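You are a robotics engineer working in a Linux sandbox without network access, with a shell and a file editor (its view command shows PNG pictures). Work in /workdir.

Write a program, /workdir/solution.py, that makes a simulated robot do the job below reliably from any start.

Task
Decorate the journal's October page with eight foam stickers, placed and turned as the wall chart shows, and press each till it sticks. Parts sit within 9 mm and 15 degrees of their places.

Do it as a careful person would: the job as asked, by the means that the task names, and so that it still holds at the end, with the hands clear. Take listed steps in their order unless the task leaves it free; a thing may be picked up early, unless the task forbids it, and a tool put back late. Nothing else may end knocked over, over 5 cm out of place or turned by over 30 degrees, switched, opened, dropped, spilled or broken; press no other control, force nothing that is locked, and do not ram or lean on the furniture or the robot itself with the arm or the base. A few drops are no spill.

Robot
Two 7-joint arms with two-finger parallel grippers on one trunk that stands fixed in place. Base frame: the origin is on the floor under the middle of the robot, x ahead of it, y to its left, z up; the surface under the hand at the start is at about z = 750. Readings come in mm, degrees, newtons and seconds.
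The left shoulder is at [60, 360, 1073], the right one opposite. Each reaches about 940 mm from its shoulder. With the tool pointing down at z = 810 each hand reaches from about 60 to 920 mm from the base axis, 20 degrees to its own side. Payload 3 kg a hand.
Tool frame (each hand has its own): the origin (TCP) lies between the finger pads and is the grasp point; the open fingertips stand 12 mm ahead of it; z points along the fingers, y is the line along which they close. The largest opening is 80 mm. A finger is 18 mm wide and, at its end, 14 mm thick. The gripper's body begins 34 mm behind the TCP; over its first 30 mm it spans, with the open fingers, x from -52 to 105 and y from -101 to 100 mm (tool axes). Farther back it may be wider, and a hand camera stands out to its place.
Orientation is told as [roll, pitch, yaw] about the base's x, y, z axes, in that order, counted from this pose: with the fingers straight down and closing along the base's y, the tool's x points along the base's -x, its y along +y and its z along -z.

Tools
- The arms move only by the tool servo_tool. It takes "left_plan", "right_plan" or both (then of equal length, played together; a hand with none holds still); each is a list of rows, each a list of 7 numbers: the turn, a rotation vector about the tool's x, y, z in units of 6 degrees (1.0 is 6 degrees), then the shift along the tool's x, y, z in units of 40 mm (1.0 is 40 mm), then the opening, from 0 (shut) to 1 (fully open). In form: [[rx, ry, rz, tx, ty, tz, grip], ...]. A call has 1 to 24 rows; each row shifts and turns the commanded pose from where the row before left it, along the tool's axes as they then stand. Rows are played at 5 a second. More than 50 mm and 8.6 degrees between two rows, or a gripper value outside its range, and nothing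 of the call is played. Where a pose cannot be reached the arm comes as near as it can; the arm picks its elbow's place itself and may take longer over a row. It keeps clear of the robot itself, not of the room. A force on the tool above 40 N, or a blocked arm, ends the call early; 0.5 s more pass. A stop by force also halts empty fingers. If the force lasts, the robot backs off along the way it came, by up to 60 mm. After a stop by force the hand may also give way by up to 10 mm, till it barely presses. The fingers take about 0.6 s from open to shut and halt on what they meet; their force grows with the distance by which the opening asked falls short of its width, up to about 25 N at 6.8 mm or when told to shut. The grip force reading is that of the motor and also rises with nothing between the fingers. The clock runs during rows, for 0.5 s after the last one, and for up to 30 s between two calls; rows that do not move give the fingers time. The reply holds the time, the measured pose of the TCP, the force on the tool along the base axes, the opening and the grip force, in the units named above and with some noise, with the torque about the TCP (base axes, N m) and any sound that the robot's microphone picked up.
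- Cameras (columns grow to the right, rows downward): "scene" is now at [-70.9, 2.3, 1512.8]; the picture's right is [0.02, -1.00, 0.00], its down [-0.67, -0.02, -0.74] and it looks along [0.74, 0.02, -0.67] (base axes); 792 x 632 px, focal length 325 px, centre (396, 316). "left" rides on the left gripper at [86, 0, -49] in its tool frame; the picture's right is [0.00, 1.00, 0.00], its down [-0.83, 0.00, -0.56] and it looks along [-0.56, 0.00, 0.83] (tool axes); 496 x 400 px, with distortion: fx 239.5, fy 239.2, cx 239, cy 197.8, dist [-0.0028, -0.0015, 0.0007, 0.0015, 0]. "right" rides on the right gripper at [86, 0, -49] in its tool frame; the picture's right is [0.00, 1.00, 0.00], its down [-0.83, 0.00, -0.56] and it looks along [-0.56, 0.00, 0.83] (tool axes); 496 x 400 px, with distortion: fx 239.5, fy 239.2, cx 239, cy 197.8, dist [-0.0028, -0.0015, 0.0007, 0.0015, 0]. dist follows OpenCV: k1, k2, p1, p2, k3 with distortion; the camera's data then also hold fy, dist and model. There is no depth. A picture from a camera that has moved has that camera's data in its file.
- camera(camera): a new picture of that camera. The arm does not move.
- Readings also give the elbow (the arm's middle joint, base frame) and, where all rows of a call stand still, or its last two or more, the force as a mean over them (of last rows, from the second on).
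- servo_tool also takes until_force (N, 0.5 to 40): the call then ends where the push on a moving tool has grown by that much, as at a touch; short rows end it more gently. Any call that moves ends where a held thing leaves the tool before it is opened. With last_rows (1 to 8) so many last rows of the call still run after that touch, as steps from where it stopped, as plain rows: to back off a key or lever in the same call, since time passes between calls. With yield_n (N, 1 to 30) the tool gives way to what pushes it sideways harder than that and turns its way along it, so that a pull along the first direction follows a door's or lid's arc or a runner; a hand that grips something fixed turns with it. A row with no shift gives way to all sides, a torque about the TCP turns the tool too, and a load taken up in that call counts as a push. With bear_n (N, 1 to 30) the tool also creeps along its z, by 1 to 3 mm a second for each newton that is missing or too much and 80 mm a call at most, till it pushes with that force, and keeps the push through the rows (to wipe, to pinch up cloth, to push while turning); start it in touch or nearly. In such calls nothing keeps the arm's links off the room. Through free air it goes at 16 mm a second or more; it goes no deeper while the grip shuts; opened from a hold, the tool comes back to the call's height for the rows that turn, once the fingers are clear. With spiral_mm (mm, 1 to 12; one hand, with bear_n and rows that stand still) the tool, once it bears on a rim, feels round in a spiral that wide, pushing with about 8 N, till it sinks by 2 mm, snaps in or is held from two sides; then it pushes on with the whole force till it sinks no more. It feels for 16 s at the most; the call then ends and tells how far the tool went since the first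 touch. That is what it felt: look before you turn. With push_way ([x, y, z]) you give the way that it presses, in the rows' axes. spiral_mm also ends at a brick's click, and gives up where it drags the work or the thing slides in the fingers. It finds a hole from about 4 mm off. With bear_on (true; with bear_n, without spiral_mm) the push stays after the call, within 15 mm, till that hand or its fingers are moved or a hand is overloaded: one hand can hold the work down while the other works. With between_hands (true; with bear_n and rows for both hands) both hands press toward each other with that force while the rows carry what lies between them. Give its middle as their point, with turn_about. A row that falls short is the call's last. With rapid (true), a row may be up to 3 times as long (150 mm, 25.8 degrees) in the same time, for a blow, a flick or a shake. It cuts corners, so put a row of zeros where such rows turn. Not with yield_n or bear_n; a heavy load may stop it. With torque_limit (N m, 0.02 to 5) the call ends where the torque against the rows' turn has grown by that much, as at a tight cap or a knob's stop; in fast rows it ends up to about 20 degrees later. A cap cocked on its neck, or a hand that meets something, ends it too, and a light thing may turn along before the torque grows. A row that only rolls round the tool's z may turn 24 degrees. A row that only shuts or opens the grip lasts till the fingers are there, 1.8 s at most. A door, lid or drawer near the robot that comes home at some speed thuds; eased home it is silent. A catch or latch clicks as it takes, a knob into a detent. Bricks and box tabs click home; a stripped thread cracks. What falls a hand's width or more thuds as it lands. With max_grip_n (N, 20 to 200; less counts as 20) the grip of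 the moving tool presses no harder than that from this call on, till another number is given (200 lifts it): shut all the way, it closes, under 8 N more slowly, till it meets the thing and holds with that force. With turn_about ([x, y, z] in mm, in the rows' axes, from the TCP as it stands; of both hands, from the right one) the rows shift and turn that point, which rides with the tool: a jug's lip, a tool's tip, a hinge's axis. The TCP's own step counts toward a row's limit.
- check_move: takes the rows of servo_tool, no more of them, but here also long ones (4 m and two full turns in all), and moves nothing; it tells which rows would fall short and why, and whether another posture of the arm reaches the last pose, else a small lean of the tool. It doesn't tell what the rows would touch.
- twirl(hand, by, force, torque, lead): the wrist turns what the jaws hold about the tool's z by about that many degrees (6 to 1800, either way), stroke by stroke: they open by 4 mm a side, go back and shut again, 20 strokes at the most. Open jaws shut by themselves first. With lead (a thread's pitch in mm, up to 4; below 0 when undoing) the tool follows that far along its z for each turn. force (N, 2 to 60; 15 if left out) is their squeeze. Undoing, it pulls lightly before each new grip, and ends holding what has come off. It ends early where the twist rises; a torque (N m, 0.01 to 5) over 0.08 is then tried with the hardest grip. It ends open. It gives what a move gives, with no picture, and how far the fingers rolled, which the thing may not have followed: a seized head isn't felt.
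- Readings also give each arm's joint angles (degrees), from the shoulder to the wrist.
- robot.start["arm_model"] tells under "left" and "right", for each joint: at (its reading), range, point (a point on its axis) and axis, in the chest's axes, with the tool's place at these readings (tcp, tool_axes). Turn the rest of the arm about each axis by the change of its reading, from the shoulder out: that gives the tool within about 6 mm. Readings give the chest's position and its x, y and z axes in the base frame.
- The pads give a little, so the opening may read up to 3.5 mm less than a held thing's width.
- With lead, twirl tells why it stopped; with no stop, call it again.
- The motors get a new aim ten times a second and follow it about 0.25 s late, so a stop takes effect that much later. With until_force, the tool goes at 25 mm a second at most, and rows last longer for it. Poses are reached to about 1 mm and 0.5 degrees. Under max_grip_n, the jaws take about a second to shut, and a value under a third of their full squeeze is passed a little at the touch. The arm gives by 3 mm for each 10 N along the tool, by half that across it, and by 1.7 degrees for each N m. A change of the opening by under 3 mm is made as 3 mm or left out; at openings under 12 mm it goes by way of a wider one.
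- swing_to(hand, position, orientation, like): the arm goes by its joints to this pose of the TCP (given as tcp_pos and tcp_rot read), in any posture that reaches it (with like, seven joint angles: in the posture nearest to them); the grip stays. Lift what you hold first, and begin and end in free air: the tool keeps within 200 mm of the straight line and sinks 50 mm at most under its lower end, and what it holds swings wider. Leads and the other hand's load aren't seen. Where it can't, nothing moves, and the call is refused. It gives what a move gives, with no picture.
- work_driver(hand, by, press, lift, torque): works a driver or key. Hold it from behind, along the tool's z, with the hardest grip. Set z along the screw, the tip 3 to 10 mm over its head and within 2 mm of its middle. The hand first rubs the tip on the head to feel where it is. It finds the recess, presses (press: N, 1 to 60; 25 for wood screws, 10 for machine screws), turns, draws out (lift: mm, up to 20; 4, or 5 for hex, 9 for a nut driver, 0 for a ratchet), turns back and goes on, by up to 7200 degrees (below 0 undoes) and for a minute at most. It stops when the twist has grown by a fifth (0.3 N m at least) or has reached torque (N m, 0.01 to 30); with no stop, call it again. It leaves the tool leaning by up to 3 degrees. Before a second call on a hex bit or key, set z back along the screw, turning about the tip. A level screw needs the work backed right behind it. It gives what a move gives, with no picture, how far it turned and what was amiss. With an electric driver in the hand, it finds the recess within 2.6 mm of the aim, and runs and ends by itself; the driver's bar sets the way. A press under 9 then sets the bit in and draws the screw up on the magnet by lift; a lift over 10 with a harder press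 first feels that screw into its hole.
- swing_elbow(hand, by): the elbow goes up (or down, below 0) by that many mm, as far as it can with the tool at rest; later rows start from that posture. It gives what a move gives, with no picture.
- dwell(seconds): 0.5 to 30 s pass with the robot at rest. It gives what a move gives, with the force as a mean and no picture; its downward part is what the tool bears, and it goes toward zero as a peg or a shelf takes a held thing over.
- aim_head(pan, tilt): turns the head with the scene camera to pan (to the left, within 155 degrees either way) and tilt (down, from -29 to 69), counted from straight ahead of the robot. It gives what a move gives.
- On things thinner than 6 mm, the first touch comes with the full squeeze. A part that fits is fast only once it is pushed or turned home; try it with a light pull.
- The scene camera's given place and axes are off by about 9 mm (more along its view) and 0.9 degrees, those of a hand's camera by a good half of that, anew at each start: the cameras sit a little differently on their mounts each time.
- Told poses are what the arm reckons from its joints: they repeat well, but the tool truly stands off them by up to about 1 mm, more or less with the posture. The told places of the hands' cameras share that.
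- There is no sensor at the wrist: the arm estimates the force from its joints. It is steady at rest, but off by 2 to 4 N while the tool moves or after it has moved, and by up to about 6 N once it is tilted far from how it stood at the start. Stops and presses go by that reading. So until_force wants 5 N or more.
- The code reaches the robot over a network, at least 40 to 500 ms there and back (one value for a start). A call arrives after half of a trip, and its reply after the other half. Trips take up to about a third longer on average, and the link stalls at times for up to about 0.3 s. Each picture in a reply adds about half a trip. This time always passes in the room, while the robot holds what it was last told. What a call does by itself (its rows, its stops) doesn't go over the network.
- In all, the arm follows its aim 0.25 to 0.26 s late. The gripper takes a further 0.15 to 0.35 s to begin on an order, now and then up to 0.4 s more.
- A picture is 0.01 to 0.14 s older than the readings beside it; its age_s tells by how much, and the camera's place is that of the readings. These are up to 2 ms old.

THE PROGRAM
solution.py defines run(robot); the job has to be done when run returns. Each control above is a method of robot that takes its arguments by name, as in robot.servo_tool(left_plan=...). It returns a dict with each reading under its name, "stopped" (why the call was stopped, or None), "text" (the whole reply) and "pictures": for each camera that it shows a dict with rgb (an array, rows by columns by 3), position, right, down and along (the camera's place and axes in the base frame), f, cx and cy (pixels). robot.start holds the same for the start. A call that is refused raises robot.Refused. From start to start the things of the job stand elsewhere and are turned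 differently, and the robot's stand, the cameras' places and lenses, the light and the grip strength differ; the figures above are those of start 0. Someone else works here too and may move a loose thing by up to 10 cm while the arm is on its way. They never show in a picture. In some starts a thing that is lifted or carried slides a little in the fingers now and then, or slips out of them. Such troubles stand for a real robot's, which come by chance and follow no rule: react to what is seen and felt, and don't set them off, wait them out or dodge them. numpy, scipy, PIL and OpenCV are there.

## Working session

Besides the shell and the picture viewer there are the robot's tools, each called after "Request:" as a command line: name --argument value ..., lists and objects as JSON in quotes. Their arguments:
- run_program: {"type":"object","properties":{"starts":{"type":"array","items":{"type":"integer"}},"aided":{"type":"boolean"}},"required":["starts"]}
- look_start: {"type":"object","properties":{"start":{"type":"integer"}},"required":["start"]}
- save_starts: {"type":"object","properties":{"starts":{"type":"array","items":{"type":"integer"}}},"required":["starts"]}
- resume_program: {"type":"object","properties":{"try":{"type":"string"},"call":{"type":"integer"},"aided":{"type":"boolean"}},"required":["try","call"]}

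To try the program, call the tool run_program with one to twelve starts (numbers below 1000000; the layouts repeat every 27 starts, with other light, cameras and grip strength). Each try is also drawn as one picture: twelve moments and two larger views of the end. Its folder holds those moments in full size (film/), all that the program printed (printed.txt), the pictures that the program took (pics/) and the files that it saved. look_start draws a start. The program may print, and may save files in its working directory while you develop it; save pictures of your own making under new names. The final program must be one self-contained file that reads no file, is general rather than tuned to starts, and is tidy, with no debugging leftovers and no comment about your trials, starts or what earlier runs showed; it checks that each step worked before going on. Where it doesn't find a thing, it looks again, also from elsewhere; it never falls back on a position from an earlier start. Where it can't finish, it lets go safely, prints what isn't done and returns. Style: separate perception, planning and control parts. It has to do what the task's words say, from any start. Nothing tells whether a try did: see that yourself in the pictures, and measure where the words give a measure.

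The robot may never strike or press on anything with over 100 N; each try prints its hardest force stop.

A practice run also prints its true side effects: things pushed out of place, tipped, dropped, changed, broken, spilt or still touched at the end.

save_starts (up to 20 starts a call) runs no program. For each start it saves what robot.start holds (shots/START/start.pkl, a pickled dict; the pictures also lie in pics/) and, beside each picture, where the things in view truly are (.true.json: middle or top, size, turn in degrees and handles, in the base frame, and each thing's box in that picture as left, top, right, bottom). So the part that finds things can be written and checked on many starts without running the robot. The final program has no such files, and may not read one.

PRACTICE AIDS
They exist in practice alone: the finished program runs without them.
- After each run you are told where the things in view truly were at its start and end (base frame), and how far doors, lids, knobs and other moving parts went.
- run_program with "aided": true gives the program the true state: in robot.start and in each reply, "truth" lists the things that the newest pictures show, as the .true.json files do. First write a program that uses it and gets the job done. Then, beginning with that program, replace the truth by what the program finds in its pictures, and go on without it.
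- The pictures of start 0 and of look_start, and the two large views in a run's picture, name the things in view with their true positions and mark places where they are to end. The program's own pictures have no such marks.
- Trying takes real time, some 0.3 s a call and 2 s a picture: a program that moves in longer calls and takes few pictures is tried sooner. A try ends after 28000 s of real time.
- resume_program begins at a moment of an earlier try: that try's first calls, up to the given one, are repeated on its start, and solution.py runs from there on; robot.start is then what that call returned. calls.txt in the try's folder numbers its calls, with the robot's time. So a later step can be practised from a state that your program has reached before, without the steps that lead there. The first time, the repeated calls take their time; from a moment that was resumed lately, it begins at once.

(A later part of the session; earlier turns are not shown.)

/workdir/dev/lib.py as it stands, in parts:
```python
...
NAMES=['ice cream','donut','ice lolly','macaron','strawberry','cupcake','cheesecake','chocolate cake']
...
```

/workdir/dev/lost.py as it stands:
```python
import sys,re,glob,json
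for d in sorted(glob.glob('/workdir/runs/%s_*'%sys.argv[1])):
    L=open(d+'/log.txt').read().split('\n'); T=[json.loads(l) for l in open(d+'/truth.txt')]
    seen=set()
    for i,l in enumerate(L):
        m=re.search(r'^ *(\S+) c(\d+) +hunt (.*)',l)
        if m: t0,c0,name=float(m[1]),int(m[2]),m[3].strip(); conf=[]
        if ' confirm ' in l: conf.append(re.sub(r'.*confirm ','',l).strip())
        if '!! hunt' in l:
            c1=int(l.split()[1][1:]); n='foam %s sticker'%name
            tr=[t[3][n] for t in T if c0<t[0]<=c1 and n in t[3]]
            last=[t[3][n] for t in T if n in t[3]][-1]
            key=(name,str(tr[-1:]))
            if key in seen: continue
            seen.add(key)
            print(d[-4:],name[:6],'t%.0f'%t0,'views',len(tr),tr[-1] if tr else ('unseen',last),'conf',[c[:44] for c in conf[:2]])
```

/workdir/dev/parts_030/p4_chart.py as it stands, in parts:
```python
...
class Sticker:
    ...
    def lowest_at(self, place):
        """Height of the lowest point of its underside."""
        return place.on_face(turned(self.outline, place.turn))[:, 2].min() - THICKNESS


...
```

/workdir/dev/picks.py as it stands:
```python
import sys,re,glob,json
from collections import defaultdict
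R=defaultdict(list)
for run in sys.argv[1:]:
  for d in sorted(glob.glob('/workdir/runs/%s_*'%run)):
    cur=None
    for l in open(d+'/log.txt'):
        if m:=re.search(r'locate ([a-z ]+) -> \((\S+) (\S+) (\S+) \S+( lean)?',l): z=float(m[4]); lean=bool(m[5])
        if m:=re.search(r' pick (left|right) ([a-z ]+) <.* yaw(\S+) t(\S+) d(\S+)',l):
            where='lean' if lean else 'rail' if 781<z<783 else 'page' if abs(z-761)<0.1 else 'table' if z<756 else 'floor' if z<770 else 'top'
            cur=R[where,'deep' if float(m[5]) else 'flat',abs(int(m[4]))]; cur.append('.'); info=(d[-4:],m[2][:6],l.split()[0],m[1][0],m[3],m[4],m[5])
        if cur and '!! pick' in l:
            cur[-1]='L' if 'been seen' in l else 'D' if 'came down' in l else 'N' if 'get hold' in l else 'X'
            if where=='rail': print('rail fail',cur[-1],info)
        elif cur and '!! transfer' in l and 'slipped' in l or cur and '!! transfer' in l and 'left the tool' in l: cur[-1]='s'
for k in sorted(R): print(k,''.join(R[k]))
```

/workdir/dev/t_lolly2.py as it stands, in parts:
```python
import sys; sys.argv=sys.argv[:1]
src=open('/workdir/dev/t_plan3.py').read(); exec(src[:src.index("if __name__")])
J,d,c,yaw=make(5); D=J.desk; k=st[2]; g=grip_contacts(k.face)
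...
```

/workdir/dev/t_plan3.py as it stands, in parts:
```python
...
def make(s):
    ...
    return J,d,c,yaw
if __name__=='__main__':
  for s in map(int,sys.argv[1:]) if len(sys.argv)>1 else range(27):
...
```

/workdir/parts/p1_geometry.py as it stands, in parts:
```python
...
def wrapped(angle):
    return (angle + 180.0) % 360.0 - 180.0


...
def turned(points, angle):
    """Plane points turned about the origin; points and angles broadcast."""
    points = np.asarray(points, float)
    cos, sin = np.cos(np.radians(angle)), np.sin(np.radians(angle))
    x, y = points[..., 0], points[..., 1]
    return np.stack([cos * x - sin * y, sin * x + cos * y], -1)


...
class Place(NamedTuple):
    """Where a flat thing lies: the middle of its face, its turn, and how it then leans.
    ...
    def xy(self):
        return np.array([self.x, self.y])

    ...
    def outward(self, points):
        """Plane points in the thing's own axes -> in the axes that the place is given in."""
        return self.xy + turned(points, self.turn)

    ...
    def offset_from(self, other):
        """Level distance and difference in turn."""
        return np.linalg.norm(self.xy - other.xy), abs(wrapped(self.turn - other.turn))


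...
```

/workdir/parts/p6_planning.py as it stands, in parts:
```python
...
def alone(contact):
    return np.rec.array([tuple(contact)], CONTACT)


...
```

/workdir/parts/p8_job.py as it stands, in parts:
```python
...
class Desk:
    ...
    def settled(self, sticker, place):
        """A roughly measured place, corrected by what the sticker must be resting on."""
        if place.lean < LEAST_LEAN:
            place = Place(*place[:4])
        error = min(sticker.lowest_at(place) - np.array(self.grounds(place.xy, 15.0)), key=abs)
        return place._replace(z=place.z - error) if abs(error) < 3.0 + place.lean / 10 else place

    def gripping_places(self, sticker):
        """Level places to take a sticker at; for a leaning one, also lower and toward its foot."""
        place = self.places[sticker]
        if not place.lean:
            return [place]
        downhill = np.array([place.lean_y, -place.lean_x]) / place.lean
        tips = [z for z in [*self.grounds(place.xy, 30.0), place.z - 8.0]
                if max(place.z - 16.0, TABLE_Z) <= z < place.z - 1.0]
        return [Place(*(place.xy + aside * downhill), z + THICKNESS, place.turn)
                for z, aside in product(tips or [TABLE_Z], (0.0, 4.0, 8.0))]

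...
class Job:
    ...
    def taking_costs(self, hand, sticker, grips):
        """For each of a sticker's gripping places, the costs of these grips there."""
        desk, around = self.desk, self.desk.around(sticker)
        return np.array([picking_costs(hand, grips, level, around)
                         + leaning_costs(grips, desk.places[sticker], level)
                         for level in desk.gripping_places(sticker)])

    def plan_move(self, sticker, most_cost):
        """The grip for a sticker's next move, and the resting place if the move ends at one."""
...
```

```bash
cd /workdir && cat > dev/t_lean2.py <<'EOF'
import sys; sys.argv=sys.argv[:1]
src=open('/workdir/dev/t_plan3.py').read(); exec(src[:src.index("if __name__")])
def show(J,k,p):
    D=J.desk; old=D.places[k]; D.places[k]=D.settled(k,p); t=time.time()
    try:
        ch,rest=J.plan_move(k,np.inf); g=ch.contact; c=J.taking_costs(ch.hand,k,alone(g)); L=D.gripping_places(k)[c.argmin()]
        print(NAMES[st.index(k)][:6],np.round(D.places[k]),'%s yaw%.0f t%.0f c%.1f take%.1f tips%.0f aside%.0f'%(ch.hand,wrapped(g.yaw+p.turn),g.tilt,ch.cost,c.min(),L.z-4,p.offset_from(L)[0]),'rest' if rest else '','%.1fs'%(time.time()-t))
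    except Failure as e: print(NAMES[st.index(k)][:6],np.round(D.places[k]),e)
    D.places[k]=old
J,d,c,yaw=make(14)
show(J,st[7],Place(571.5,254.9,760.5,-1.9,27,0)); show(J,st[7],Place(571,247.8,758,-12,16,-1)); show(J,st[3],Place(880.6,72.9,761.6,11.6,-2,19))
for s in (5,23):
    J,d,c,yaw=make(s); D=J.desk; rng=np.random.default_rng(s)
    for n in range(10):
        k=st[rng.integers(8)]; turn=rng.uniform(-180,180); side=rng.choice([-1,1]); rail=D.rack.rails[rng.integers(1,3) if side<0 else rng.integers(0,2)]
        lean=rng.uniform(28,60); p=Place(0,0,0,turn,*turned([0,side*lean],D.rack.place.turn)); h=-k.lowest_at(p); z=760+h
        aside=6+(778+4/np.cos(np.radians(lean))-z)/np.tan(np.radians(lean))
        home=D.rack.homes[k]; xy=D.rack.place.outward([rail+side*aside,rng.uniform(-60,60)])
        keep=dict(D.places)
        for o in st:
            if o is not k and np.linalg.norm(D.places[o].xy-xy)<45: del D.places[o]
        show(J,k,p._replace(x=xy[0],y=xy[1],z=z)); D.places=keep
EOF
python3 dev/t_lean2.py
```

```text
chocol [572. 255. 761.  -2.  27.   0.] left yaw94 t40 c9.6 take1.7 tips753 aside4  1.3s
chocol [571. 248. 758. -12.  16.  -1.] left yaw90 t40 c16.0 take5.5 tips750 aside0 rest 0.3s
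macaro [881.  73. 762.  12.  -2.  19.] no grip on it is within reach and clear of other things
cupcak [ 710. -219.  773.  111.   -0.   37.] right yaw-177 t-8 c8.0 take5.5 tips765 aside4  1.4s
strawb [ 718. -219.  771.  -42.   -0.   29.] right yaw162 t14 c7.8 take6.0 tips763 aside0 rest 1.4s
donut [ 764. -108.  776.   55.   -0.   42.] right yaw1 t8 c4.3 take1.8 tips768 aside4 rest 1.2s
donut [ 767. -166.  774.  143.   -0.   41.] right yaw-7 t0 c6.4 take3.7 tips760 aside8 rest 0.5s
cupcak [ 769. -119.  773. -158.   -0.   37.] right yaw-14 t0 c6.7 take4.2 tips760 aside8 rest 0.6s
strawb [ 807. -197.  777. -157.    0.  -56.] right yaw173 t0 c48.3 take47.2 tips769 aside8 rest 0.5s
strawb [ 705. -225.  774.  134.   -0.   51.] right yaw2 t8 c18.8 take10.4 tips766 aside8 rest 0.7s
ice cr [ 738. -186.  779.    1.    0.  -35.] right yaw1 t14 c4.2 take0.8 tips771 aside4 rest 1.4s
ice lo [ 702. -171.  777.  -66.   -0.   50.] right yaw-0 t0 c6.0 take3.4 tips769 aside8 rest 1.2s
donut [ 708. -129.  773.  108.   -0.   38.] right yaw-24 t8 c58.6 take56.6 tips760 aside8 rest 0.5s
ice cr [704. -83. 778.  51.  -0.  32.] right yaw-177 t14 c8.9 take1.0 tips770 aside4 rest 0.5s
donut [730. -75. 773. 127.   0. -35.] left yaw1 t-8 c2.8 take0.0 tips765 aside0  0.5s
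cheese [ 791. -106.  770.  -31.    0.  -30.] right yaw-169 t0 c3.1 take0.6 tips762 aside0  1.2s
ice lo [734. -79. 773. -71.   0. -45.] right yaw-179 t0 c3.0 take0.6 tips760 aside4 rest 0.5s
ice cr [700. -96. 781.  87.  -0.  49.] left yaw177 t14 c54.8 take51.4 tips773 aside8  2.0s
ice cr [800. -61. 776. 126.   0. -28.] right yaw-180 t8 c3.0 take0.6 tips760 aside4 rest 0.4s
cheese [739. -48. 777.  45.   0. -55.] right yaw-3 t14 c9.4 take7.0 tips769 aside4  0.3s
cheese [ 805. -132.  775.   48.    0.  -44.] right yaw-180 t0 c4.3 take3.2 tips760 aside8  0.3s
strawb [803. -79. 774.  -1.   0. -42.] right yaw179 t8 c2.7 take0.8 tips760 aside4 rest 0.4s
cupcak [ 806.  -61.  777. -135.    0.  -43.] right yaw-9 t-8 c50.8 take47.4 tips769 aside8 rest 0.3s
```

```bash
cd /workdir && sed -i 's/(0.0, 4.0, 8.0))\]/(0.0, 4.0, 8.0, 12.0))]/' parts/p8_job.py && ./build.sh debug e19 && python3 dev/t_lean2.py | awk '{print $0}' | grep -c "c[4-9][0-9]\."
```

```text
2307 solution.py
0
```

Request:
run_program --starts '[2026,2027,2028,2029,2030,2031,2032,2033]' --aided true

```text
start 2026: the program ran to its end; ended at 1441 s after 664 calls; force stops 0; side effects: none; picture: runs/031_start2026/film.png
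truly, at the start (base frame, mm): foam ice cream sticker middle [853.0, -79.0, 780.0], turned -92.0 degrees; foam donut sticker middle [727.0, -18.0, 780.0], turned -92.0 degrees; foam ice lolly sticker middle [787.0, -20.0, 780.0], turned -92.0 degrees; foam macaron sticker middle [855.0, -23.0, 780.0], turned -92.0 degrees; foam cupcake sticker middle [722.0, -130.0, 780.0], turned -92.0 degrees; foam cheesecake sticker middle [785.0, -76.0, 780.0], turned -92.0 degrees; foam chocolate cake sticker middle [782.0, -132.0, 780.0], turned -92.0 degrees; foam strawberry sticker middle [725.0, -74.0, 780.0], turned -92.0 degrees; thermal printer design dial middle [629.0, -252.0, 807.0], turned to -0.0 degrees (shut -45.0, open 45.0); print key middle [627.0, -280.0, 802.0], slid to -0.0 (shut 0.0, open 2.0); thermal printer power switch middle [625.0, -299.0, 805.0], slid to 0.0 (shut 0.0, open 10.0); thermal printer lid middle [699.0, -280.0, 805.0], turned to -0.0 degrees (shut 0.0, open 105.0); grey fineliner cap middle [704.0, 147.0, 879.0], turned 170.0 degrees; pink highlighter cap middle [675.0, 135.0, 866.0], turned 77.0 degrees; magenta gel pen cap middle [658.0, 103.0, 885.0], turned 67.0 degrees; thermal printer middle [642.0, -280.0, 778.0], turned -90.0 degrees
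truly, at the end (base frame, mm): foam ice cream sticker middle [678.0, 269.0, 759.0], turned -80.0 degrees; foam donut sticker middle [727.0, -18.0, 780.0], turned -92.0 degrees; foam ice lolly sticker middle [677.0, 181.0, 759.0], turned -109.0 degrees; foam macaron sticker middle [608.0, 179.0, 759.0], turned -85.0 degrees; foam cupcake sticker middle [528.0, 277.0, 759.0], turned -70.0 degrees; foam cheesecake sticker middle [381.0, 170.0, 752.0], turned -63.0 degrees; foam chocolate cake sticker middle [783.0, -132.0, 780.0], turned -92.0 degrees; foam strawberry sticker middle [575.0, 282.0, 759.0], turned -90.0 degrees; cupcake sticker middle [558.0, 548.0, 762.0], turned -94.0 degrees; donut sticker middle [606.0, 541.0, 759.0], turned -94.0 degrees; cheesecake sticker middle [557.0, 518.0, 762.0], turned -94.0 degrees; sticker sheet fold middle [572.0, 513.0, 761.0], turned to 0.0 degrees (shut 0.0, open 70.0); sticker pack end flap middle [535.0, 516.0, 764.0], turned to -0.0 degrees (shut 0.0, open 178.0); sticker sheet fold middle [541.0, 515.0, 762.0], turned to -0.0 degrees (shut 0.0, open 70.0); washi tape roll middle [535.0, 618.0, 757.0], turned -20.0 degrees; clear sticker sheet middle [618.0, 510.0, 758.0], turned -94.0 degrees
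truly, parts that move: thermal printer design dial turns from -45 (shut) to 45 (open) degrees: -0 at the start, -0 to -0 on the way, -0 at the end; print key slides from 0 (shut) to 2 (open) mm: -0 at the start, -0 to -0 on the way, -0 at the end; thermal printer power switch slides from 0 (shut) to 10 (open) mm: 0 at the start, 0 to 0 on the way, 0 at the end; thermal printer lid turns from 0 (shut) to 105 (open) degrees: -0 at the start, -0 to -0 on the way, -0 at the end; sticker sheet fold turns from 0 (shut) to 70 (open) degrees: 0 at the start, 0 to 0 on the way, 0 at the end; sticker pack end flap turns from 0 (shut) to 178 (open) degrees: -0 at the start, -0 to -0 on the way, -0 at the end; sticker sheet fold turns from 0 (shut) to 70 (open) degrees: -0 at the start, -0 to -0 on the way, -0 at the end; sticker sheet fold turns from 0 (shut) to 70 (open) degrees: 0 at the start, 0 to 0 on the way, 0 at the end

start 2027: the program ran to its end; ended at 1227 s after 577 calls; force stops 0; side effects: none; picture: runs/031_start2027/film.png
truly, at the start (base frame, mm): foam ice cream sticker middle [832.0, -176.0, 780.0], turned -91.0 degrees; foam donut sticker middle [705.0, -117.0, 780.0], turned -91.0 degrees; foam ice lolly sticker middle [765.0, -118.0, 780.0], turned -91.0 degrees; foam macaron sticker middle [833.0, -120.0, 780.0], turned -91.0 degrees; foam cupcake sticker middle [702.0, -229.0, 780.0], turned -91.0 degrees; foam cheesecake sticker middle [763.0, -174.0, 780.0], turned -91.0 degrees; foam chocolate cake sticker middle [762.0, -230.0, 780.0], turned -91.0 degrees; foam strawberry sticker middle [703.0, -173.0, 780.0], turned -91.0 degrees; pencil middle [560.0, -200.0, 754.0], turned -12.0 degrees; grey fineliner cap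 middle [704.0, 47.0, 879.0], turned 170.0 degrees; magenta gel pen cap middle [658.0, 3.0, 885.0], turned 67.0 degrees; thermal printer design dial middle [629.0, -352.0, 807.0], turned to -0.0 degrees (shut -45.0, open 45.0); pink highlighter cap middle [675.0, 35.0, 866.0], turned 77.0 degrees; purple pen cap middle [489.0, -102.0, 755.0], turned 28.0 degrees; print key middle [627.0, -380.0, 802.0], slid to -0.0 (shut 0.0, open 2.0); thermal printer power switch middle [625.0, -399.0, 805.0], slid to 0.0 (shut 0.0, open 10.0)
truly, at the end (base frame, mm): foam ice cream sticker middle [833.0, -176.0, 780.0], turned -92.0 degrees; foam donut sticker middle [688.0, 125.0, 759.0], turned -95.0 degrees; foam ice lolly sticker middle [623.0, -134.0, 764.0], turned -64.0 degrees; foam macaron sticker middle [613.0, 82.0, 759.0], turned -91.0 degrees; foam cupcake sticker middle [664.0, -231.0, 752.0], turned -78.0 degrees; foam cheesecake sticker middle [523.0, 129.0, 759.0], turned -86.0 degrees; foam chocolate cake sticker middle [531.0, 83.0, 759.0], turned -108.0 degrees; foam strawberry sticker middle [576.0, 179.0, 759.0], turned -90.0 degrees; star sticker sheet middle [600.0, 590.0, 750.0], turned -97.0 degrees; washi tape roll middle [535.0, 518.0, 757.0], turned -20.0 degrees; thermal printer power switch middle [625.0, -399.0, 805.0], slid to 0.0 (shut 0.0, open 10.0); cupcake sticker middle [558.0, 448.0, 762.0], turned -94.0 degrees; print key middle [627.0, -380.0, 802.0], slid to -0.0 (shut 0.0, open 2.0); donut sticker middle [606.0, 441.0, 759.0], turned -94.0 degrees; washi tape roll middle [715.0, 585.0, 757.0], turned -90.0 degrees; chocolate cake sticker middle [646.0, 440.0, 757.0], turned -94.0 degrees
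truly, parts that move: thermal printer design dial turns from -45 (shut) to 45 (open) degrees: -0 at the start, -0 to -0 on the way, -0 at the end; print key slides from 0 (shut) to 2 (open) mm: -0 at the start, -0 to -0 on the way, -0 at the end; thermal printer power switch slides from 0 (shut) to 10 (open) mm: 0 at the start, 0 to 0 on the way, 0 at the end; thermal printer lid turns from 0 (shut) to 105 (open) degrees: -0 at the start, -0 to -0 on the way, -0 at the end; tracker page fold turns from 0 (shut) to 60 (open) degrees: -0.6 at the start, -0.7 to -0.6 on the way, -0.7 at the end; tracker page fold turns from 0 (shut) to 60 (open) degrees: 0 at the start, 0 to 0 on the way, 0 at the end; tracker page fold turns from 0 (shut) to 60 (open) degrees: 0 at the start, 0 to 0.1 on the way, 0.1 at the end; october page turns from 0 (shut) to 178 (open) degrees: -0 at the start, -0 to -0 on the way, -0 at the end

start 2028: the program ran to its end; ended at 1160 s after 642 calls; force stops 0; side effects: none; picture: runs/031_start2028/film.png
truly, at the start (base frame, mm): foam ice cream sticker middle [881.0, -170.0, 780.0], turned -90.0 degrees; foam donut sticker middle [752.0, -115.0, 780.0], turned -90.0 degrees; foam ice lolly sticker middle [812.0, -114.0, 780.0], turned -90.0 degrees; foam macaron sticker middle [880.0, -114.0, 780.0], turned -90.0 degrees; foam cupcake sticker middle [753.0, -227.0, 780.0], turned -90.0 degrees; foam cheesecake sticker middle [813.0, -170.0, 780.0], turned -90.0 degrees; foam chocolate cake sticker middle [813.0, -226.0, 780.0], turned -90.0 degrees; foam strawberry sticker middle [753.0, -171.0, 780.0], turned -90.0 degrees; grey fineliner cap middle [704.0, 47.0, 879.0], turned 170.0 degrees; magenta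 gel pen cap middle [658.0, 3.0, 885.0], turned 67.0 degrees; pink highlighter cap middle [675.0, 35.0, 866.0], turned 77.0 degrees; mint highlighter cap middle [728.0, 25.0, 866.0], turned 119.0 degrees; black fineliner cap middle [669.0, -21.0, 879.0], turned 64.0 degrees; blue fineliner cap middle [693.0, -32.0, 879.0], turned 82.0 degrees; lilac highlighter cap middle [724.0, -15.0, 866.0], turned 78.0 degrees; grey fineliner middle [703.0, 38.0, 824.0], turned 170.0 degrees
truly, at the end (base frame, mm): foam ice cream sticker middle [882.0, -170.0, 780.0], turned -90.0 degrees; foam donut sticker middle [688.0, 124.0, 759.0], turned -94.0 degrees; foam ice lolly sticker middle [679.0, 81.0, 759.0], turned -115.0 degrees; foam macaron sticker middle [881.0, -114.0, 780.0], turned -90.0 degrees; foam cupcake sticker middle [528.0, 177.0, 759.0], turned -71.0 degrees; foam cheesecake sticker middle [487.0, 147.0, 756.0], turned -67.0 degrees; foam chocolate cake sticker middle [530.0, 84.0, 759.0], turned -111.0 degrees; foam strawberry sticker middle [575.0, 182.0, 759.0], turned -90.0 degrees; star sticker sheet middle [600.0, 590.0, 750.0], turned -97.0 degrees; washi tape roll middle [535.0, 518.0, 757.0], turned -20.0 degrees; thermal printer power switch middle [625.0, -399.0, 805.0], slid to 0.0 (shut 0.0, open 10.0); cupcake sticker middle [558.0, 448.0, 762.0], turned -94.0 degrees; print key middle [627.0, -380.0, 802.0], slid to -0.0 (shut 0.0, open 2.0); donut sticker middle [606.0, 441.0, 759.0], turned -94.0 degrees; washi tape roll middle [715.0, 585.0, 757.0], turned -90.0 degrees; chocolate cake sticker middle [646.0, 440.0, 757.0], turned -94.0 degrees
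truly, parts that move: thermal printer power switch slides from 0 (shut) to 10 (open) mm: 0 at the start, 0 to 0 on the way, 0 at the end; thermal printer design dial turns from -45 (shut) to 45 (open) degrees: -0 at the start, -0 to -0 on the way, -0 at the end; print key slides from 0 (shut) to 2 (open) mm: -0 at the start, -0 to -0 on the way, -0 at the end; thermal printer lid turns from 0 (shut) to 105 (open) degrees: -0 at the start, -0 to -0 on the way, -0 at the end; tracker page fold turns from 0 (shut) to 60 (open) degrees: -0.6 at the start, -0.7 to -0.6 on the way, -0.7 at the end; tracker page fold turns from 0 (shut) to 60 (open) degrees: 0 at the start, 0 to 0 on the way, 0 at the end; tracker page fold turns from 0 (shut) to 60 (open) degrees: 0 at the start, 0 to 0 on the way, 0 at the end; october page turns from 0 (shut) to 178 (open) degrees: -0 at the start, -0 to -0 on the way, -0 at the end

start 2029: the program ran to its end; ended at 1081 s after 533 calls; force stops 1, the hardest at 40 N; side effects: none; picture: runs/031_start2029/film.png
truly, at the start (base frame, mm): foam ice cream sticker middle [828.0, -135.0, 780.0], turned -86.0 degrees; foam donut sticker middle [696.0, -89.0, 780.0], turned -86.0 degrees; foam ice lolly sticker middle [756.0, -84.0, 780.0], turned -86.0 degrees; foam macaron sticker middle [823.0, -79.0, 780.0], turned -86.0 degrees; foam cupcake sticker middle [704.0, -201.0, 780.0], turned -86.0 degrees; foam cheesecake sticker middle [760.0, -140.0, 780.0], turned -86.0 degrees; foam chocolate cake sticker middle [764.0, -196.0, 780.0], turned -86.0 degrees; foam strawberry sticker middle [700.0, -145.0, 780.0], turned -86.0 degrees; grey fineliner cap middle [704.0, 97.0, 879.0], turned 170.0 degrees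; pink highlighter cap middle [675.0, 85.0, 866.0], turned 77.0 degrees; magenta gel pen cap middle [658.0, 53.0, 885.0], turned 67.0 degrees; mint highlighter cap middle [728.0, 75.0, 866.0], turned 119.0 degrees; black fineliner cap middle [669.0, 29.0, 879.0], turned 64.0 degrees; blue fineliner cap middle [693.0, 18.0, 879.0], turned 82.0 degrees; lilac highlighter cap middle [724.0, 35.0, 866.0], turned 78.0 degrees; grey fineliner middle [703.0, 88.0, 824.0], turned 170.0 degrees
truly, at the end (base frame, mm): 
truly, parts that move: sticker sheet fold turns from 0 (shut) to 70 (open) degrees: 0 at the start, 0 to 0 on the way, 0 at the end; sticker pack end flap turns from 0 (shut) to 178 (open) degrees: -0 at the start, -0 to -0 on the way, -0 at the end; sticker sheet fold turns from 0 (shut) to 70 (open) degrees: -0 at the start, -0 to -0 on the way, -0 at the end; thermal printer power switch slides from 0 (shut) to 10 (open) mm: 0 at the start, 0 to 0 on the way, 0 at the end; print key slides from 0 (shut) to 2 (open) mm: -0 at the start, -0 to -0 on the way, -0 at the end; thermal printer lid turns from 0 (shut) to 105 (open) degrees: -0 at the start, -0 to -0 on the way, -0 at the end; thermal printer design dial turns from -45 (shut) to 45 (open) degrees: -0 at the start, -0 to -0 on the way, -0 at the end

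start 2030: the program ran to its end; ended at 1897 s after 996 calls; force stops 0; side effects: pencil was pushed out of place; picture: runs/031_start2030/film.png
truly, at the start (base frame, mm): foam ice cream sticker middle [818.0, -172.0, 780.0], turned -90.0 degrees; foam donut sticker middle [690.0, -116.0, 780.0], turned -90.0 degrees; foam ice lolly sticker middle [750.0, -116.0, 780.0], turned -90.0 degrees; foam macaron sticker middle [818.0, -116.0, 780.0], turned -90.0 degrees; foam cupcake sticker middle [690.0, -228.0, 780.0], turned -90.0 degrees; foam cheesecake sticker middle [750.0, -172.0, 780.0], turned -90.0 degrees; foam chocolate cake sticker middle [750.0, -228.0, 780.0], turned -90.0 degrees; foam strawberry sticker middle [690.0, -172.0, 780.0], turned -90.0 degrees; grey fineliner cap middle [704.0, 47.0, 879.0], turned 170.0 degrees; magenta gel pen cap middle [658.0, 3.0, 885.0], turned 67.0 degrees; pink highlighter cap middle [675.0, 35.0, 866.0], turned 77.0 degrees; thermal printer design dial middle [629.0, -352.0, 807.0], turned to -0.0 degrees (shut -45.0, open 45.0); print key middle [627.0, -380.0, 802.0], slid to -0.0 (shut 0.0, open 2.0); thermal printer power switch middle [625.0, -399.0, 805.0], slid to 0.0 (shut 0.0, open 10.0); black fineliner cap middle [669.0, -21.0, 879.0], turned 64.0 degrees; mint highlighter cap middle [728.0, 25.0, 866.0], turned 119.0 degrees
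truly, at the end (base frame, mm): foam ice cream sticker middle [679.0, 171.0, 759.0], turned -80.0 degrees; foam donut sticker middle [688.0, 124.0, 759.0], turned -88.0 degrees; foam ice lolly sticker middle [749.0, -116.0, 780.0], turned -90.0 degrees; foam macaron sticker middle [612.0, 81.0, 759.0], turned -86.0 degrees; foam cupcake sticker middle [689.0, -228.0, 780.0], turned -90.0 degrees; foam cheesecake sticker middle [525.0, 130.0, 759.0], turned -88.0 degrees; foam chocolate cake sticker middle [530.0, 84.0, 759.0], turned -109.0 degrees; foam strawberry sticker middle [576.0, 179.0, 759.0], turned -90.0 degrees; star sticker sheet middle [600.0, 590.0, 750.0], turned -97.0 degrees; washi tape roll middle [535.0, 518.0, 757.0], turned -20.0 degrees; thermal printer power switch middle [625.0, -399.0, 805.0], slid to 0.0 (shut 0.0, open 10.0); cupcake sticker middle [558.0, 448.0, 762.0], turned -94.0 degrees; donut sticker middle [606.0, 441.0, 759.0], turned -94.0 degrees; print key middle [627.0, -380.0, 802.0], slid to -0.0 (shut 0.0, open 2.0); washi tape roll middle [715.0, 585.0, 757.0], turned -90.0 degrees; chocolate cake sticker middle [646.0, 440.0, 757.0], turned -94.0 degrees
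truly, parts that move: thermal printer design dial turns from -45 (shut) to 45 (open) degrees: -0 at the start, -0 to -0 on the way, -0 at the end; print key slides from 0 (shut) to 2 (open) mm: -0 at the start, -0 to -0 on the way, -0 at the end; thermal printer power switch slides from 0 (shut) to 10 (open) mm: 0 at the start, 0 to 0 on the way, 0 at the end; thermal printer lid turns from 0 (shut) to 105 (open) degrees: -0 at the start, -0 to -0 on the way, -0 at the end; tracker page fold turns from 0 (shut) to 60 (open) degrees: -0.6 at the start, -0.7 to -0.6 on the way, -0.7 at the end; tracker page fold turns from 0 (shut) to 60 (open) degrees: 0 at the start, 0 to 0 on the way, 0 at the end; tracker page fold turns from 0 (shut) to 60 (open) degrees: 0 at the start, 0 to 0.1 on the way, 0.1 at the end; october page turns from 0 (shut) to 178 (open) degrees: -0 at the start, -0 to -0 on the way, -0 at the end

start 2031: the program ran to its end; ended at 1439 s after 660 calls; force stops 0; side effects: none; picture: runs/031_start2031/film.png
truly, at the start (base frame, mm): foam ice cream sticker middle [851.0, -66.0, 780.0], turned -83.0 degrees; foam donut sticker middle [716.0, -27.0, 780.0], turned -83.0 degrees; foam ice lolly sticker middle [776.0, -20.0, 780.0], turned -83.0 degrees; foam macaron sticker middle [843.0, -11.0, 780.0], turned -83.0 degrees; foam cupcake sticker middle [731.0, -138.0, 780.0], turned -83.0 degrees; foam cheesecake sticker middle [783.0, -75.0, 780.0], turned -83.0 degrees; foam chocolate cake sticker middle [790.0, -131.0, 780.0], turned -83.0 degrees; foam strawberry sticker middle [723.0, -83.0, 780.0], turned -83.0 degrees; thermal printer power switch middle [625.0, -299.0, 805.0], slid to 0.0 (shut 0.0, open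 10.0); print key middle [627.0, -280.0, 802.0], slid to -0.0 (shut 0.0, open 2.0); thermal printer design dial middle [629.0, -252.0, 807.0], turned to -0.0 degrees (shut -45.0, open 45.0); grey fineliner cap middle [704.0, 147.0, 879.0], turned 170.0 degrees; pink highlighter cap middle [675.0, 135.0, 866.0], turned 77.0 degrees; magenta gel pen cap middle [658.0, 103.0, 885.0], turned 67.0 degrees; black fineliner cap middle [669.0, 79.0, 879.0], turned 64.0 degrees; mint highlighter cap middle [728.0, 125.0, 866.0], turned 119.0 degrees
truly, at the end (base frame, mm): foam ice cream sticker middle [677.0, 270.0, 759.0], turned -80.0 degrees; foam donut sticker middle [687.0, 224.0, 759.0], turned -91.0 degrees; foam ice lolly sticker middle [776.0, -19.0, 780.0], turned -82.0 degrees; foam macaron sticker middle [613.0, 181.0, 759.0], turned -90.0 degrees; foam cupcake sticker middle [528.0, 277.0, 759.0], turned -69.0 degrees; foam cheesecake sticker middle [525.0, 231.0, 759.0], turned -87.0 degrees; foam chocolate cake sticker middle [530.0, 185.0, 759.0], turned -109.0 degrees; foam strawberry sticker middle [724.0, -82.0, 780.0], turned -82.0 degrees; cupcake sticker middle [558.0, 548.0, 762.0], turned -94.0 degrees; donut sticker middle [606.0, 541.0, 759.0], turned -94.0 degrees; cheesecake sticker middle [557.0, 518.0, 762.0], turned -94.0 degrees; sticker sheet fold middle [572.0, 513.0, 761.0], turned to -0.0 degrees (shut 0.0, open 70.0); sticker sheet fold middle [541.0, 515.0, 762.0], turned to -0.0 degrees (shut 0.0, open 70.0); clear sticker sheet middle [618.0, 510.0, 758.0], turned -94.0 degrees; washi tape roll middle [535.0, 618.0, 757.0], turned -20.0 degrees; chocolate cake sticker middle [646.0, 540.0, 757.0], turned -94.0 degrees
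truly, parts that move: thermal printer power switch slides from 0 (shut) to 10 (open) mm: 0 at the start, 0 to 0 on the way, 0 at the end; print key slides from 0 (shut) to 2 (open) mm: -0 at the start, -0 to -0 on the way, -0 at the end; thermal printer design dial turns from -45 (shut) to 45 (open) degrees: -0 at the start, -0 to -0 on the way, -0 at the end; sticker sheet fold turns from 0 (shut) to 70 (open) degrees: 0 at the start, 0 to 0 on the way, -0 at the end; sticker pack end flap turns from 0 (shut) to 178 (open) degrees: -0 at the start, -0 to -0 on the way, -0 at the end; sticker sheet fold turns from 0 (shut) to 70 (open) degrees: 0 at the start, 0 to 0 on the way, -0 at the end; sticker sheet fold turns from 0 (shut) to 70 (open) degrees: -0 at the start, -0 to -0 on the way, 0 at the end; october page turns from 0 (shut) to 178 (open) degrees: -0 at the start, -0 to -0 on the way, -0 at the end

start 2032: the program ran to its end; ended at 913 s after 463 calls; force stops 0; side effects: none; picture: runs/031_start2032/film.png
truly, at the start (base frame, mm): foam ice cream sticker middle [857.0, -121.0, 780.0], turned -88.0 degrees; foam donut sticker middle [726.0, -71.0, 780.0], turned -88.0 degrees; foam ice lolly sticker middle [786.0, -68.0, 780.0], turned -88.0 degrees; foam macaron sticker middle [854.0, -66.0, 780.0], turned -88.0 degrees; foam cupcake sticker middle [731.0, -183.0, 780.0], turned -88.0 degrees; foam cheesecake sticker middle [789.0, -124.0, 780.0], turned -88.0 degrees; foam chocolate cake sticker middle [791.0, -180.0, 780.0], turned -88.0 degrees; foam strawberry sticker middle [729.0, -127.0, 780.0], turned -88.0 degrees; grey fineliner cap middle [704.0, 97.0, 879.0], turned 170.0 degrees; pink highlighter cap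 middle [675.0, 85.0, 866.0], turned 77.0 degrees; magenta gel pen cap middle [658.0, 53.0, 885.0], turned 67.0 degrees; mint highlighter cap middle [728.0, 75.0, 866.0], turned 119.0 degrees; black fineliner cap middle [669.0, 29.0, 879.0], turned 64.0 degrees; blue fineliner cap middle [693.0, 18.0, 879.0], turned 82.0 degrees; lilac highlighter cap middle [724.0, 35.0, 866.0], turned 78.0 degrees; grey fineliner middle [703.0, 88.0, 824.0], turned 170.0 degrees
truly, at the end (base frame, mm): foam ice cream sticker middle [677.0, 219.0, 759.0], turned -80.0 degrees; foam donut sticker middle [727.0, -71.0, 780.0], turned -88.0 degrees; foam ice lolly sticker middle [678.0, 132.0, 759.0], turned -113.0 degrees; foam macaron sticker middle [855.0, -66.0, 780.0], turned -88.0 degrees; foam cupcake sticker middle [527.0, 227.0, 759.0], turned -71.0 degrees; foam cheesecake sticker middle [523.0, 180.0, 759.0], turned -89.0 degrees; foam chocolate cake sticker middle [529.0, 133.0, 759.0], turned -110.0 degrees; foam strawberry sticker middle [574.0, 231.0, 759.0], turned -90.0 degrees; washi tape roll middle [535.0, 568.0, 757.0], turned -20.0 degrees; cupcake sticker middle [558.0, 498.0, 762.0], turned -94.0 degrees; donut sticker middle [606.0, 491.0, 759.0], turned -94.0 degrees; cheesecake sticker middle [557.0, 468.0, 762.0], turned -94.0 degrees; star sticker sheet middle [600.0, 640.0, 750.0], turned -97.0 degrees; sticker sheet fold middle [572.0, 463.0, 761.0], turned to 0.0 degrees (shut 0.0, open 70.0); chocolate cake sticker middle [646.0, 490.0, 757.0], turned -94.0 degrees; clear sticker sheet middle [618.0, 460.0, 758.0], turned -94.0 degrees
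truly, parts that move: thermal printer design dial turns from -45 (shut) to 45 (open) degrees: -0 at the start, -0 to -0 on the way, -0 at the end; print key slides from 0 (shut) to 2 (open) mm: -0 at the start, -0 to -0 on the way, -0 at the end; thermal printer power switch slides from 0 (shut) to 10 (open) mm: 0 at the start, 0 to 0 on the way, 0 at the end; thermal printer lid turns from 0 (shut) to 105 (open) degrees: -0 at the start, -0 to -0 on the way, -0 at the end; sticker sheet fold turns from 0 (shut) to 70 (open) degrees: 0 at the start, 0 to 0 on the way, 0 at the end; sticker pack end flap turns from 0 (shut) to 178 (open) degrees: -0 at the start, -0 to -0 on the way, -0 at the end; sticker sheet fold turns from 0 (shut) to 70 (open) degrees: -0 at the start, -0 to -0 on the way, -0 at the end; october page turns from 0 (shut) to 178 (open) degrees: -0 at the start, -0 to -0 on the way, -0 at the end

start 2033: the program ran to its end; ended at 1484 s after 811 calls; force stops 1, the hardest at 40 N; side effects: none; picture: runs/031_start2033/film.png
truly, at the start (base frame, mm): foam ice cream sticker middle [813.0, -56.0, 780.0], turned -93.0 degrees; foam donut sticker middle [687.0, 6.0, 780.0], turned -93.0 degrees; foam ice lolly sticker middle [747.0, 3.0, 780.0], turned -93.0 degrees; foam macaron sticker middle [815.0, 0.0, 780.0], turned -93.0 degrees; foam cupcake sticker middle [682.0, -106.0, 780.0], turned -93.0 degrees; foam cheesecake sticker middle [745.0, -53.0, 780.0], turned -93.0 degrees; foam chocolate cake sticker middle [742.0, -109.0, 780.0], turned -93.0 degrees; foam strawberry sticker middle [685.0, -50.0, 780.0], turned -93.0 degrees; magenta gel pen cap middle [658.0, 153.0, 885.0], turned 67.0 degrees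; pink highlighter cap middle [675.0, 185.0, 866.0], turned 77.0 degrees; black fineliner cap middle [669.0, 129.0, 879.0], turned 64.0 degrees; grey fineliner cap middle [704.0, 197.0, 879.0], turned 170.0 degrees; thermal printer design dial middle [629.0, -202.0, 807.0], turned to -0.0 degrees (shut -45.0, open 45.0); thermal printer power switch middle [625.0, -249.0, 805.0], slid to 0.0 (shut 0.0, open 10.0); print key middle [627.0, -230.0, 802.0], slid to -0.0 (shut 0.0, open 2.0); blue fineliner cap middle [693.0, 118.0, 879.0], turned 82.0 degrees
truly, at the end (base frame, mm): foam ice cream sticker middle [680.0, 319.0, 759.0], turned -79.0 degrees; foam donut sticker middle [688.0, 274.0, 759.0], turned -92.0 degrees; foam ice lolly sticker middle [747.0, 3.0, 780.0], turned -92.0 degrees; foam macaron sticker middle [614.0, 232.0, 759.0], turned -89.0 degrees; foam cupcake sticker middle [529.0, 325.0, 759.0], turned -69.0 degrees; foam cheesecake sticker middle [525.0, 279.0, 759.0], turned -89.0 degrees; foam chocolate cake sticker middle [742.0, -109.0, 780.0], turned -92.0 degrees; foam strawberry sticker middle [773.0, 108.0, 761.0], turned 87.0 degrees; cheesecake sticker middle [557.0, 568.0, 762.0], turned -94.0 degrees; donut sticker middle [606.0, 591.0, 759.0], turned -94.0 degrees; macaron sticker middle [563.0, 529.0, 761.0], turned -91.0 degrees; clear sticker sheet middle [618.0, 560.0, 758.0], turned -94.0 degrees; sticker book cover middle [570.0, 545.0, 757.0], turned to -0.0 degrees (shut 0.0, open 175.0); ice cream sticker middle [617.0, 536.0, 758.0], turned -94.0 degrees; sticker pack middle [633.0, 559.0, 757.0], turned -94.0 degrees; sticker book middle [570.0, 545.0, 753.0], turned -93.0 degrees
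truly, parts that move: thermal printer design dial turns from -45 (shut) to 45 (open) degrees: -0 at the start, -0 to -0 on the way, -0 at the end; thermal printer power switch slides from 0 (shut) to 10 (open) mm: 0 at the start, 0 to 0 on the way, 0 at the end; print key slides from 0 (shut) to 2 (open) mm: -0 at the start, -0 to -0 on the way, -0 at the end; sticker sheet fold turns from 0 (shut) to 70 (open) degrees: 0 at the start, 0 to 0 on the way, 0 at the end; sticker pack end flap turns from 0 (shut) to 178 (open) degrees: -0 at the start, -0 to -0 on the way, -0 at the end; sticker sheet fold turns from 0 (shut) to 70 (open) degrees: -0 at the start, -0 to -0 on the way, -0 at the end; sticker sheet fold turns from 0 (shut) to 70 (open) degrees: 0 at the start, 0 to 0 on the way, 0 at the end; sticker book cover turns from 0 (shut) to 175 (open) degrees: -0 at the start, -0 to -0 on the way, -0 at the end
```

```bash
cd /workdir; for d in runs/031_*; do echo "== ${d: -4}"; cut -c1-130 $d/fin.txt; done; python3 dev/picks.py 031; python3 dev/lost.py 031 | cut -c1-200
```

```text
== 2026
ice lo t78 edge ([-98, -8], 759, 0) OK moves 3
ice cr t247 edge ([-102, -49], 759, 0) OK moves 2
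strawb t374 rack ([-105, -56], 752, 0) OK moves 3
cheese t540 rack ([-120, -75], 752, 180) FAIL it wasn't found moves 6
cupcak t1082 edge ([-111, 36], 757, 19) OK moves 3
macaro t1244 rack ([62, 8], 776, 42) OK moves 3
== 2027
chocol t73 rack ([37, -70], 762, 0) OK moves 2
donut t187 rack ([-31, -30], 762, 180) OK moves 6
ice lo t499 rack ([-137, 31], 764, 90) FAIL it wasn't found moves 1
cheese t665 edge ([-122, -23], 752, 0) OK moves 2
strawb t769 edge ([-90, -45], 763, 0) OK moves 5
macaro t1011 rack ([19, -63], 773, 34) OK moves 4
== 2028
donut t70 edge ([-81, -64], 759, 0) OK moves 2
cupcak t173 edge ([-99, -61], 759, 0) OK moves 2
strawb t276 rack ([-115, 75], 752, 180) OK moves 5
chocol t546 rack ([-25, -36], 762, 0) OK moves 3
cheese t679 edge ([-110, 15], 757, 22) FAIL it wasn't found moves 2
ice lo t997 edge ([205, -246], 780, 0) OK moves 3
== 2029
ice lo t69 rack None FAIL it couldn't be brought to its place moves 6
cupcak t341 near None OK moves 2
macaro t440 edge None OK moves 4
donut t628 rack None OK moves 3
chocol t800 edge None OK moves 2
strawb t911 near None OK moves 3
== 2030
macaro t62 rack ([-51, 45], 784, 0) OK moves 3
cheese t210 rack ([54, 18], 762, 180) OK moves 8
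donut t673 rack ([-1, 19], 782, 9) OK moves 3
ice cr t823 rack ([-103, -20], 752, 180) OK moves 10
strawb t1345 rack ([24, -42], 762, 180) OK moves 6
chocol t1638 rack None OK moves 5
== 2031
ice cr t79 edge ([-115, 9], 757, 12) OK moves 7
macaro t448 rack ([40, -44], 762, 180) OK moves 5
cheese t746 edge ([-91, -45], 759, 0) OK moves 2
donut t864 edge ([-111, 42], 757, 20) OK moves 5
cupcak t1202 rack ([2, -24], 780, 0) OK moves 2
chocol t1321 edge ([-76, -69], 759, 0) OK moves 2
== 2032
cupcak t61 near ([39, -321], 752, 0) OK moves 2
chocol t154 edge ([-98, -56], 759, 0) OK moves 2
cheese t242 edge ([-101, -44], 759, 180) OK moves 3
strawb t396 rack ([-18, 23], 762, 0) OK moves 3
ice cr t547 rack ([-86, -71], 759, 17) OK moves 4
ice lo t749 rack ([-27, 5], 762, 0) OK moves 3
== 2033
ice cr t65 near ([30, -298], 752, 0) OK moves 3
cheese t225 near ([-23, -316], 752, 0) OK moves 7
strawb t525 rack ([29, 153], 761, 88) FAIL it wasn't found moves 1
cupcak t739 rack ([-130, -21], 752, 0) OK moves 5
donut t956 rack None OK moves 4
macaro t1173 edge ([-110, -61], 757, 15) OK moves 3
('floor', 'flat', 0) .DDs......
('floor', 'flat', 8) Ns.
('floor', 'flat', 14) ..
('lean', 'flat', 0) ..N
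('lean', 'flat', 8) ..
('lean', 'flat', 14) ...N.DD..
('lean', 'flat', 20) D
('lean', 'flat', 25) .
('page', 'flat', 0) ............NN.N.......
('page', 'flat', 8) ...L...N....
('page', 'flat', 14) ...
('page', 'flat', 25) ...
('rail', 'deep', 0) .....................
('rail', 'deep', 8) ...........
('rail', 'deep', 14) .....
('rail', 'deep', 20) ....
('rail', 'deep', 25) ..
('rail', 'flat', 0) .......
('rail', 'flat', 8) s.
('table', 'flat', 0) ....Ls.....s.D..D..DD...D..DDN..
('table', 'flat', 8) ........D.DD.
('table', 'flat', 14) DDD
('table', 'flat', 20) DD
('top', 'flat', 0) .
2026 cheese t989 views 15 [[381.0, 170.0, 752.0], -63.0, 0] conf ['relief (872.2 -141.4 770.3 28.8 lean -8 37) ', 'relief (768.8 -17.3 823.1 89.5 lean -14 -42)']
2027 ice lo t553 views 8 [[623.0, -134.0, 764.0], -64.0, 90] conf ['relief (672.6 -70.3 816.0 33.9 lean 6 43) ->', 'relief (849.9 -220.8 715.3 -141.5 lean 13 42']
2028 cheese t787 views 25 [[487.0, 147.0, 756.0], -67.0, 14] conf ['relief (508.1 76.3 761.0 45.9) -> None', 'relief (512.8 68.0 754.0 -79.8) -> None']
2033 strawb t563 views 23 [[773.0, 108.0, 761.0], 87.0, 91] conf ['tint (639.9 -155.9 705.3 4.0 lean -14 -20) -', 'relief (737.1 -8.5 831.8 33.1 lean -2 -43) -']
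```

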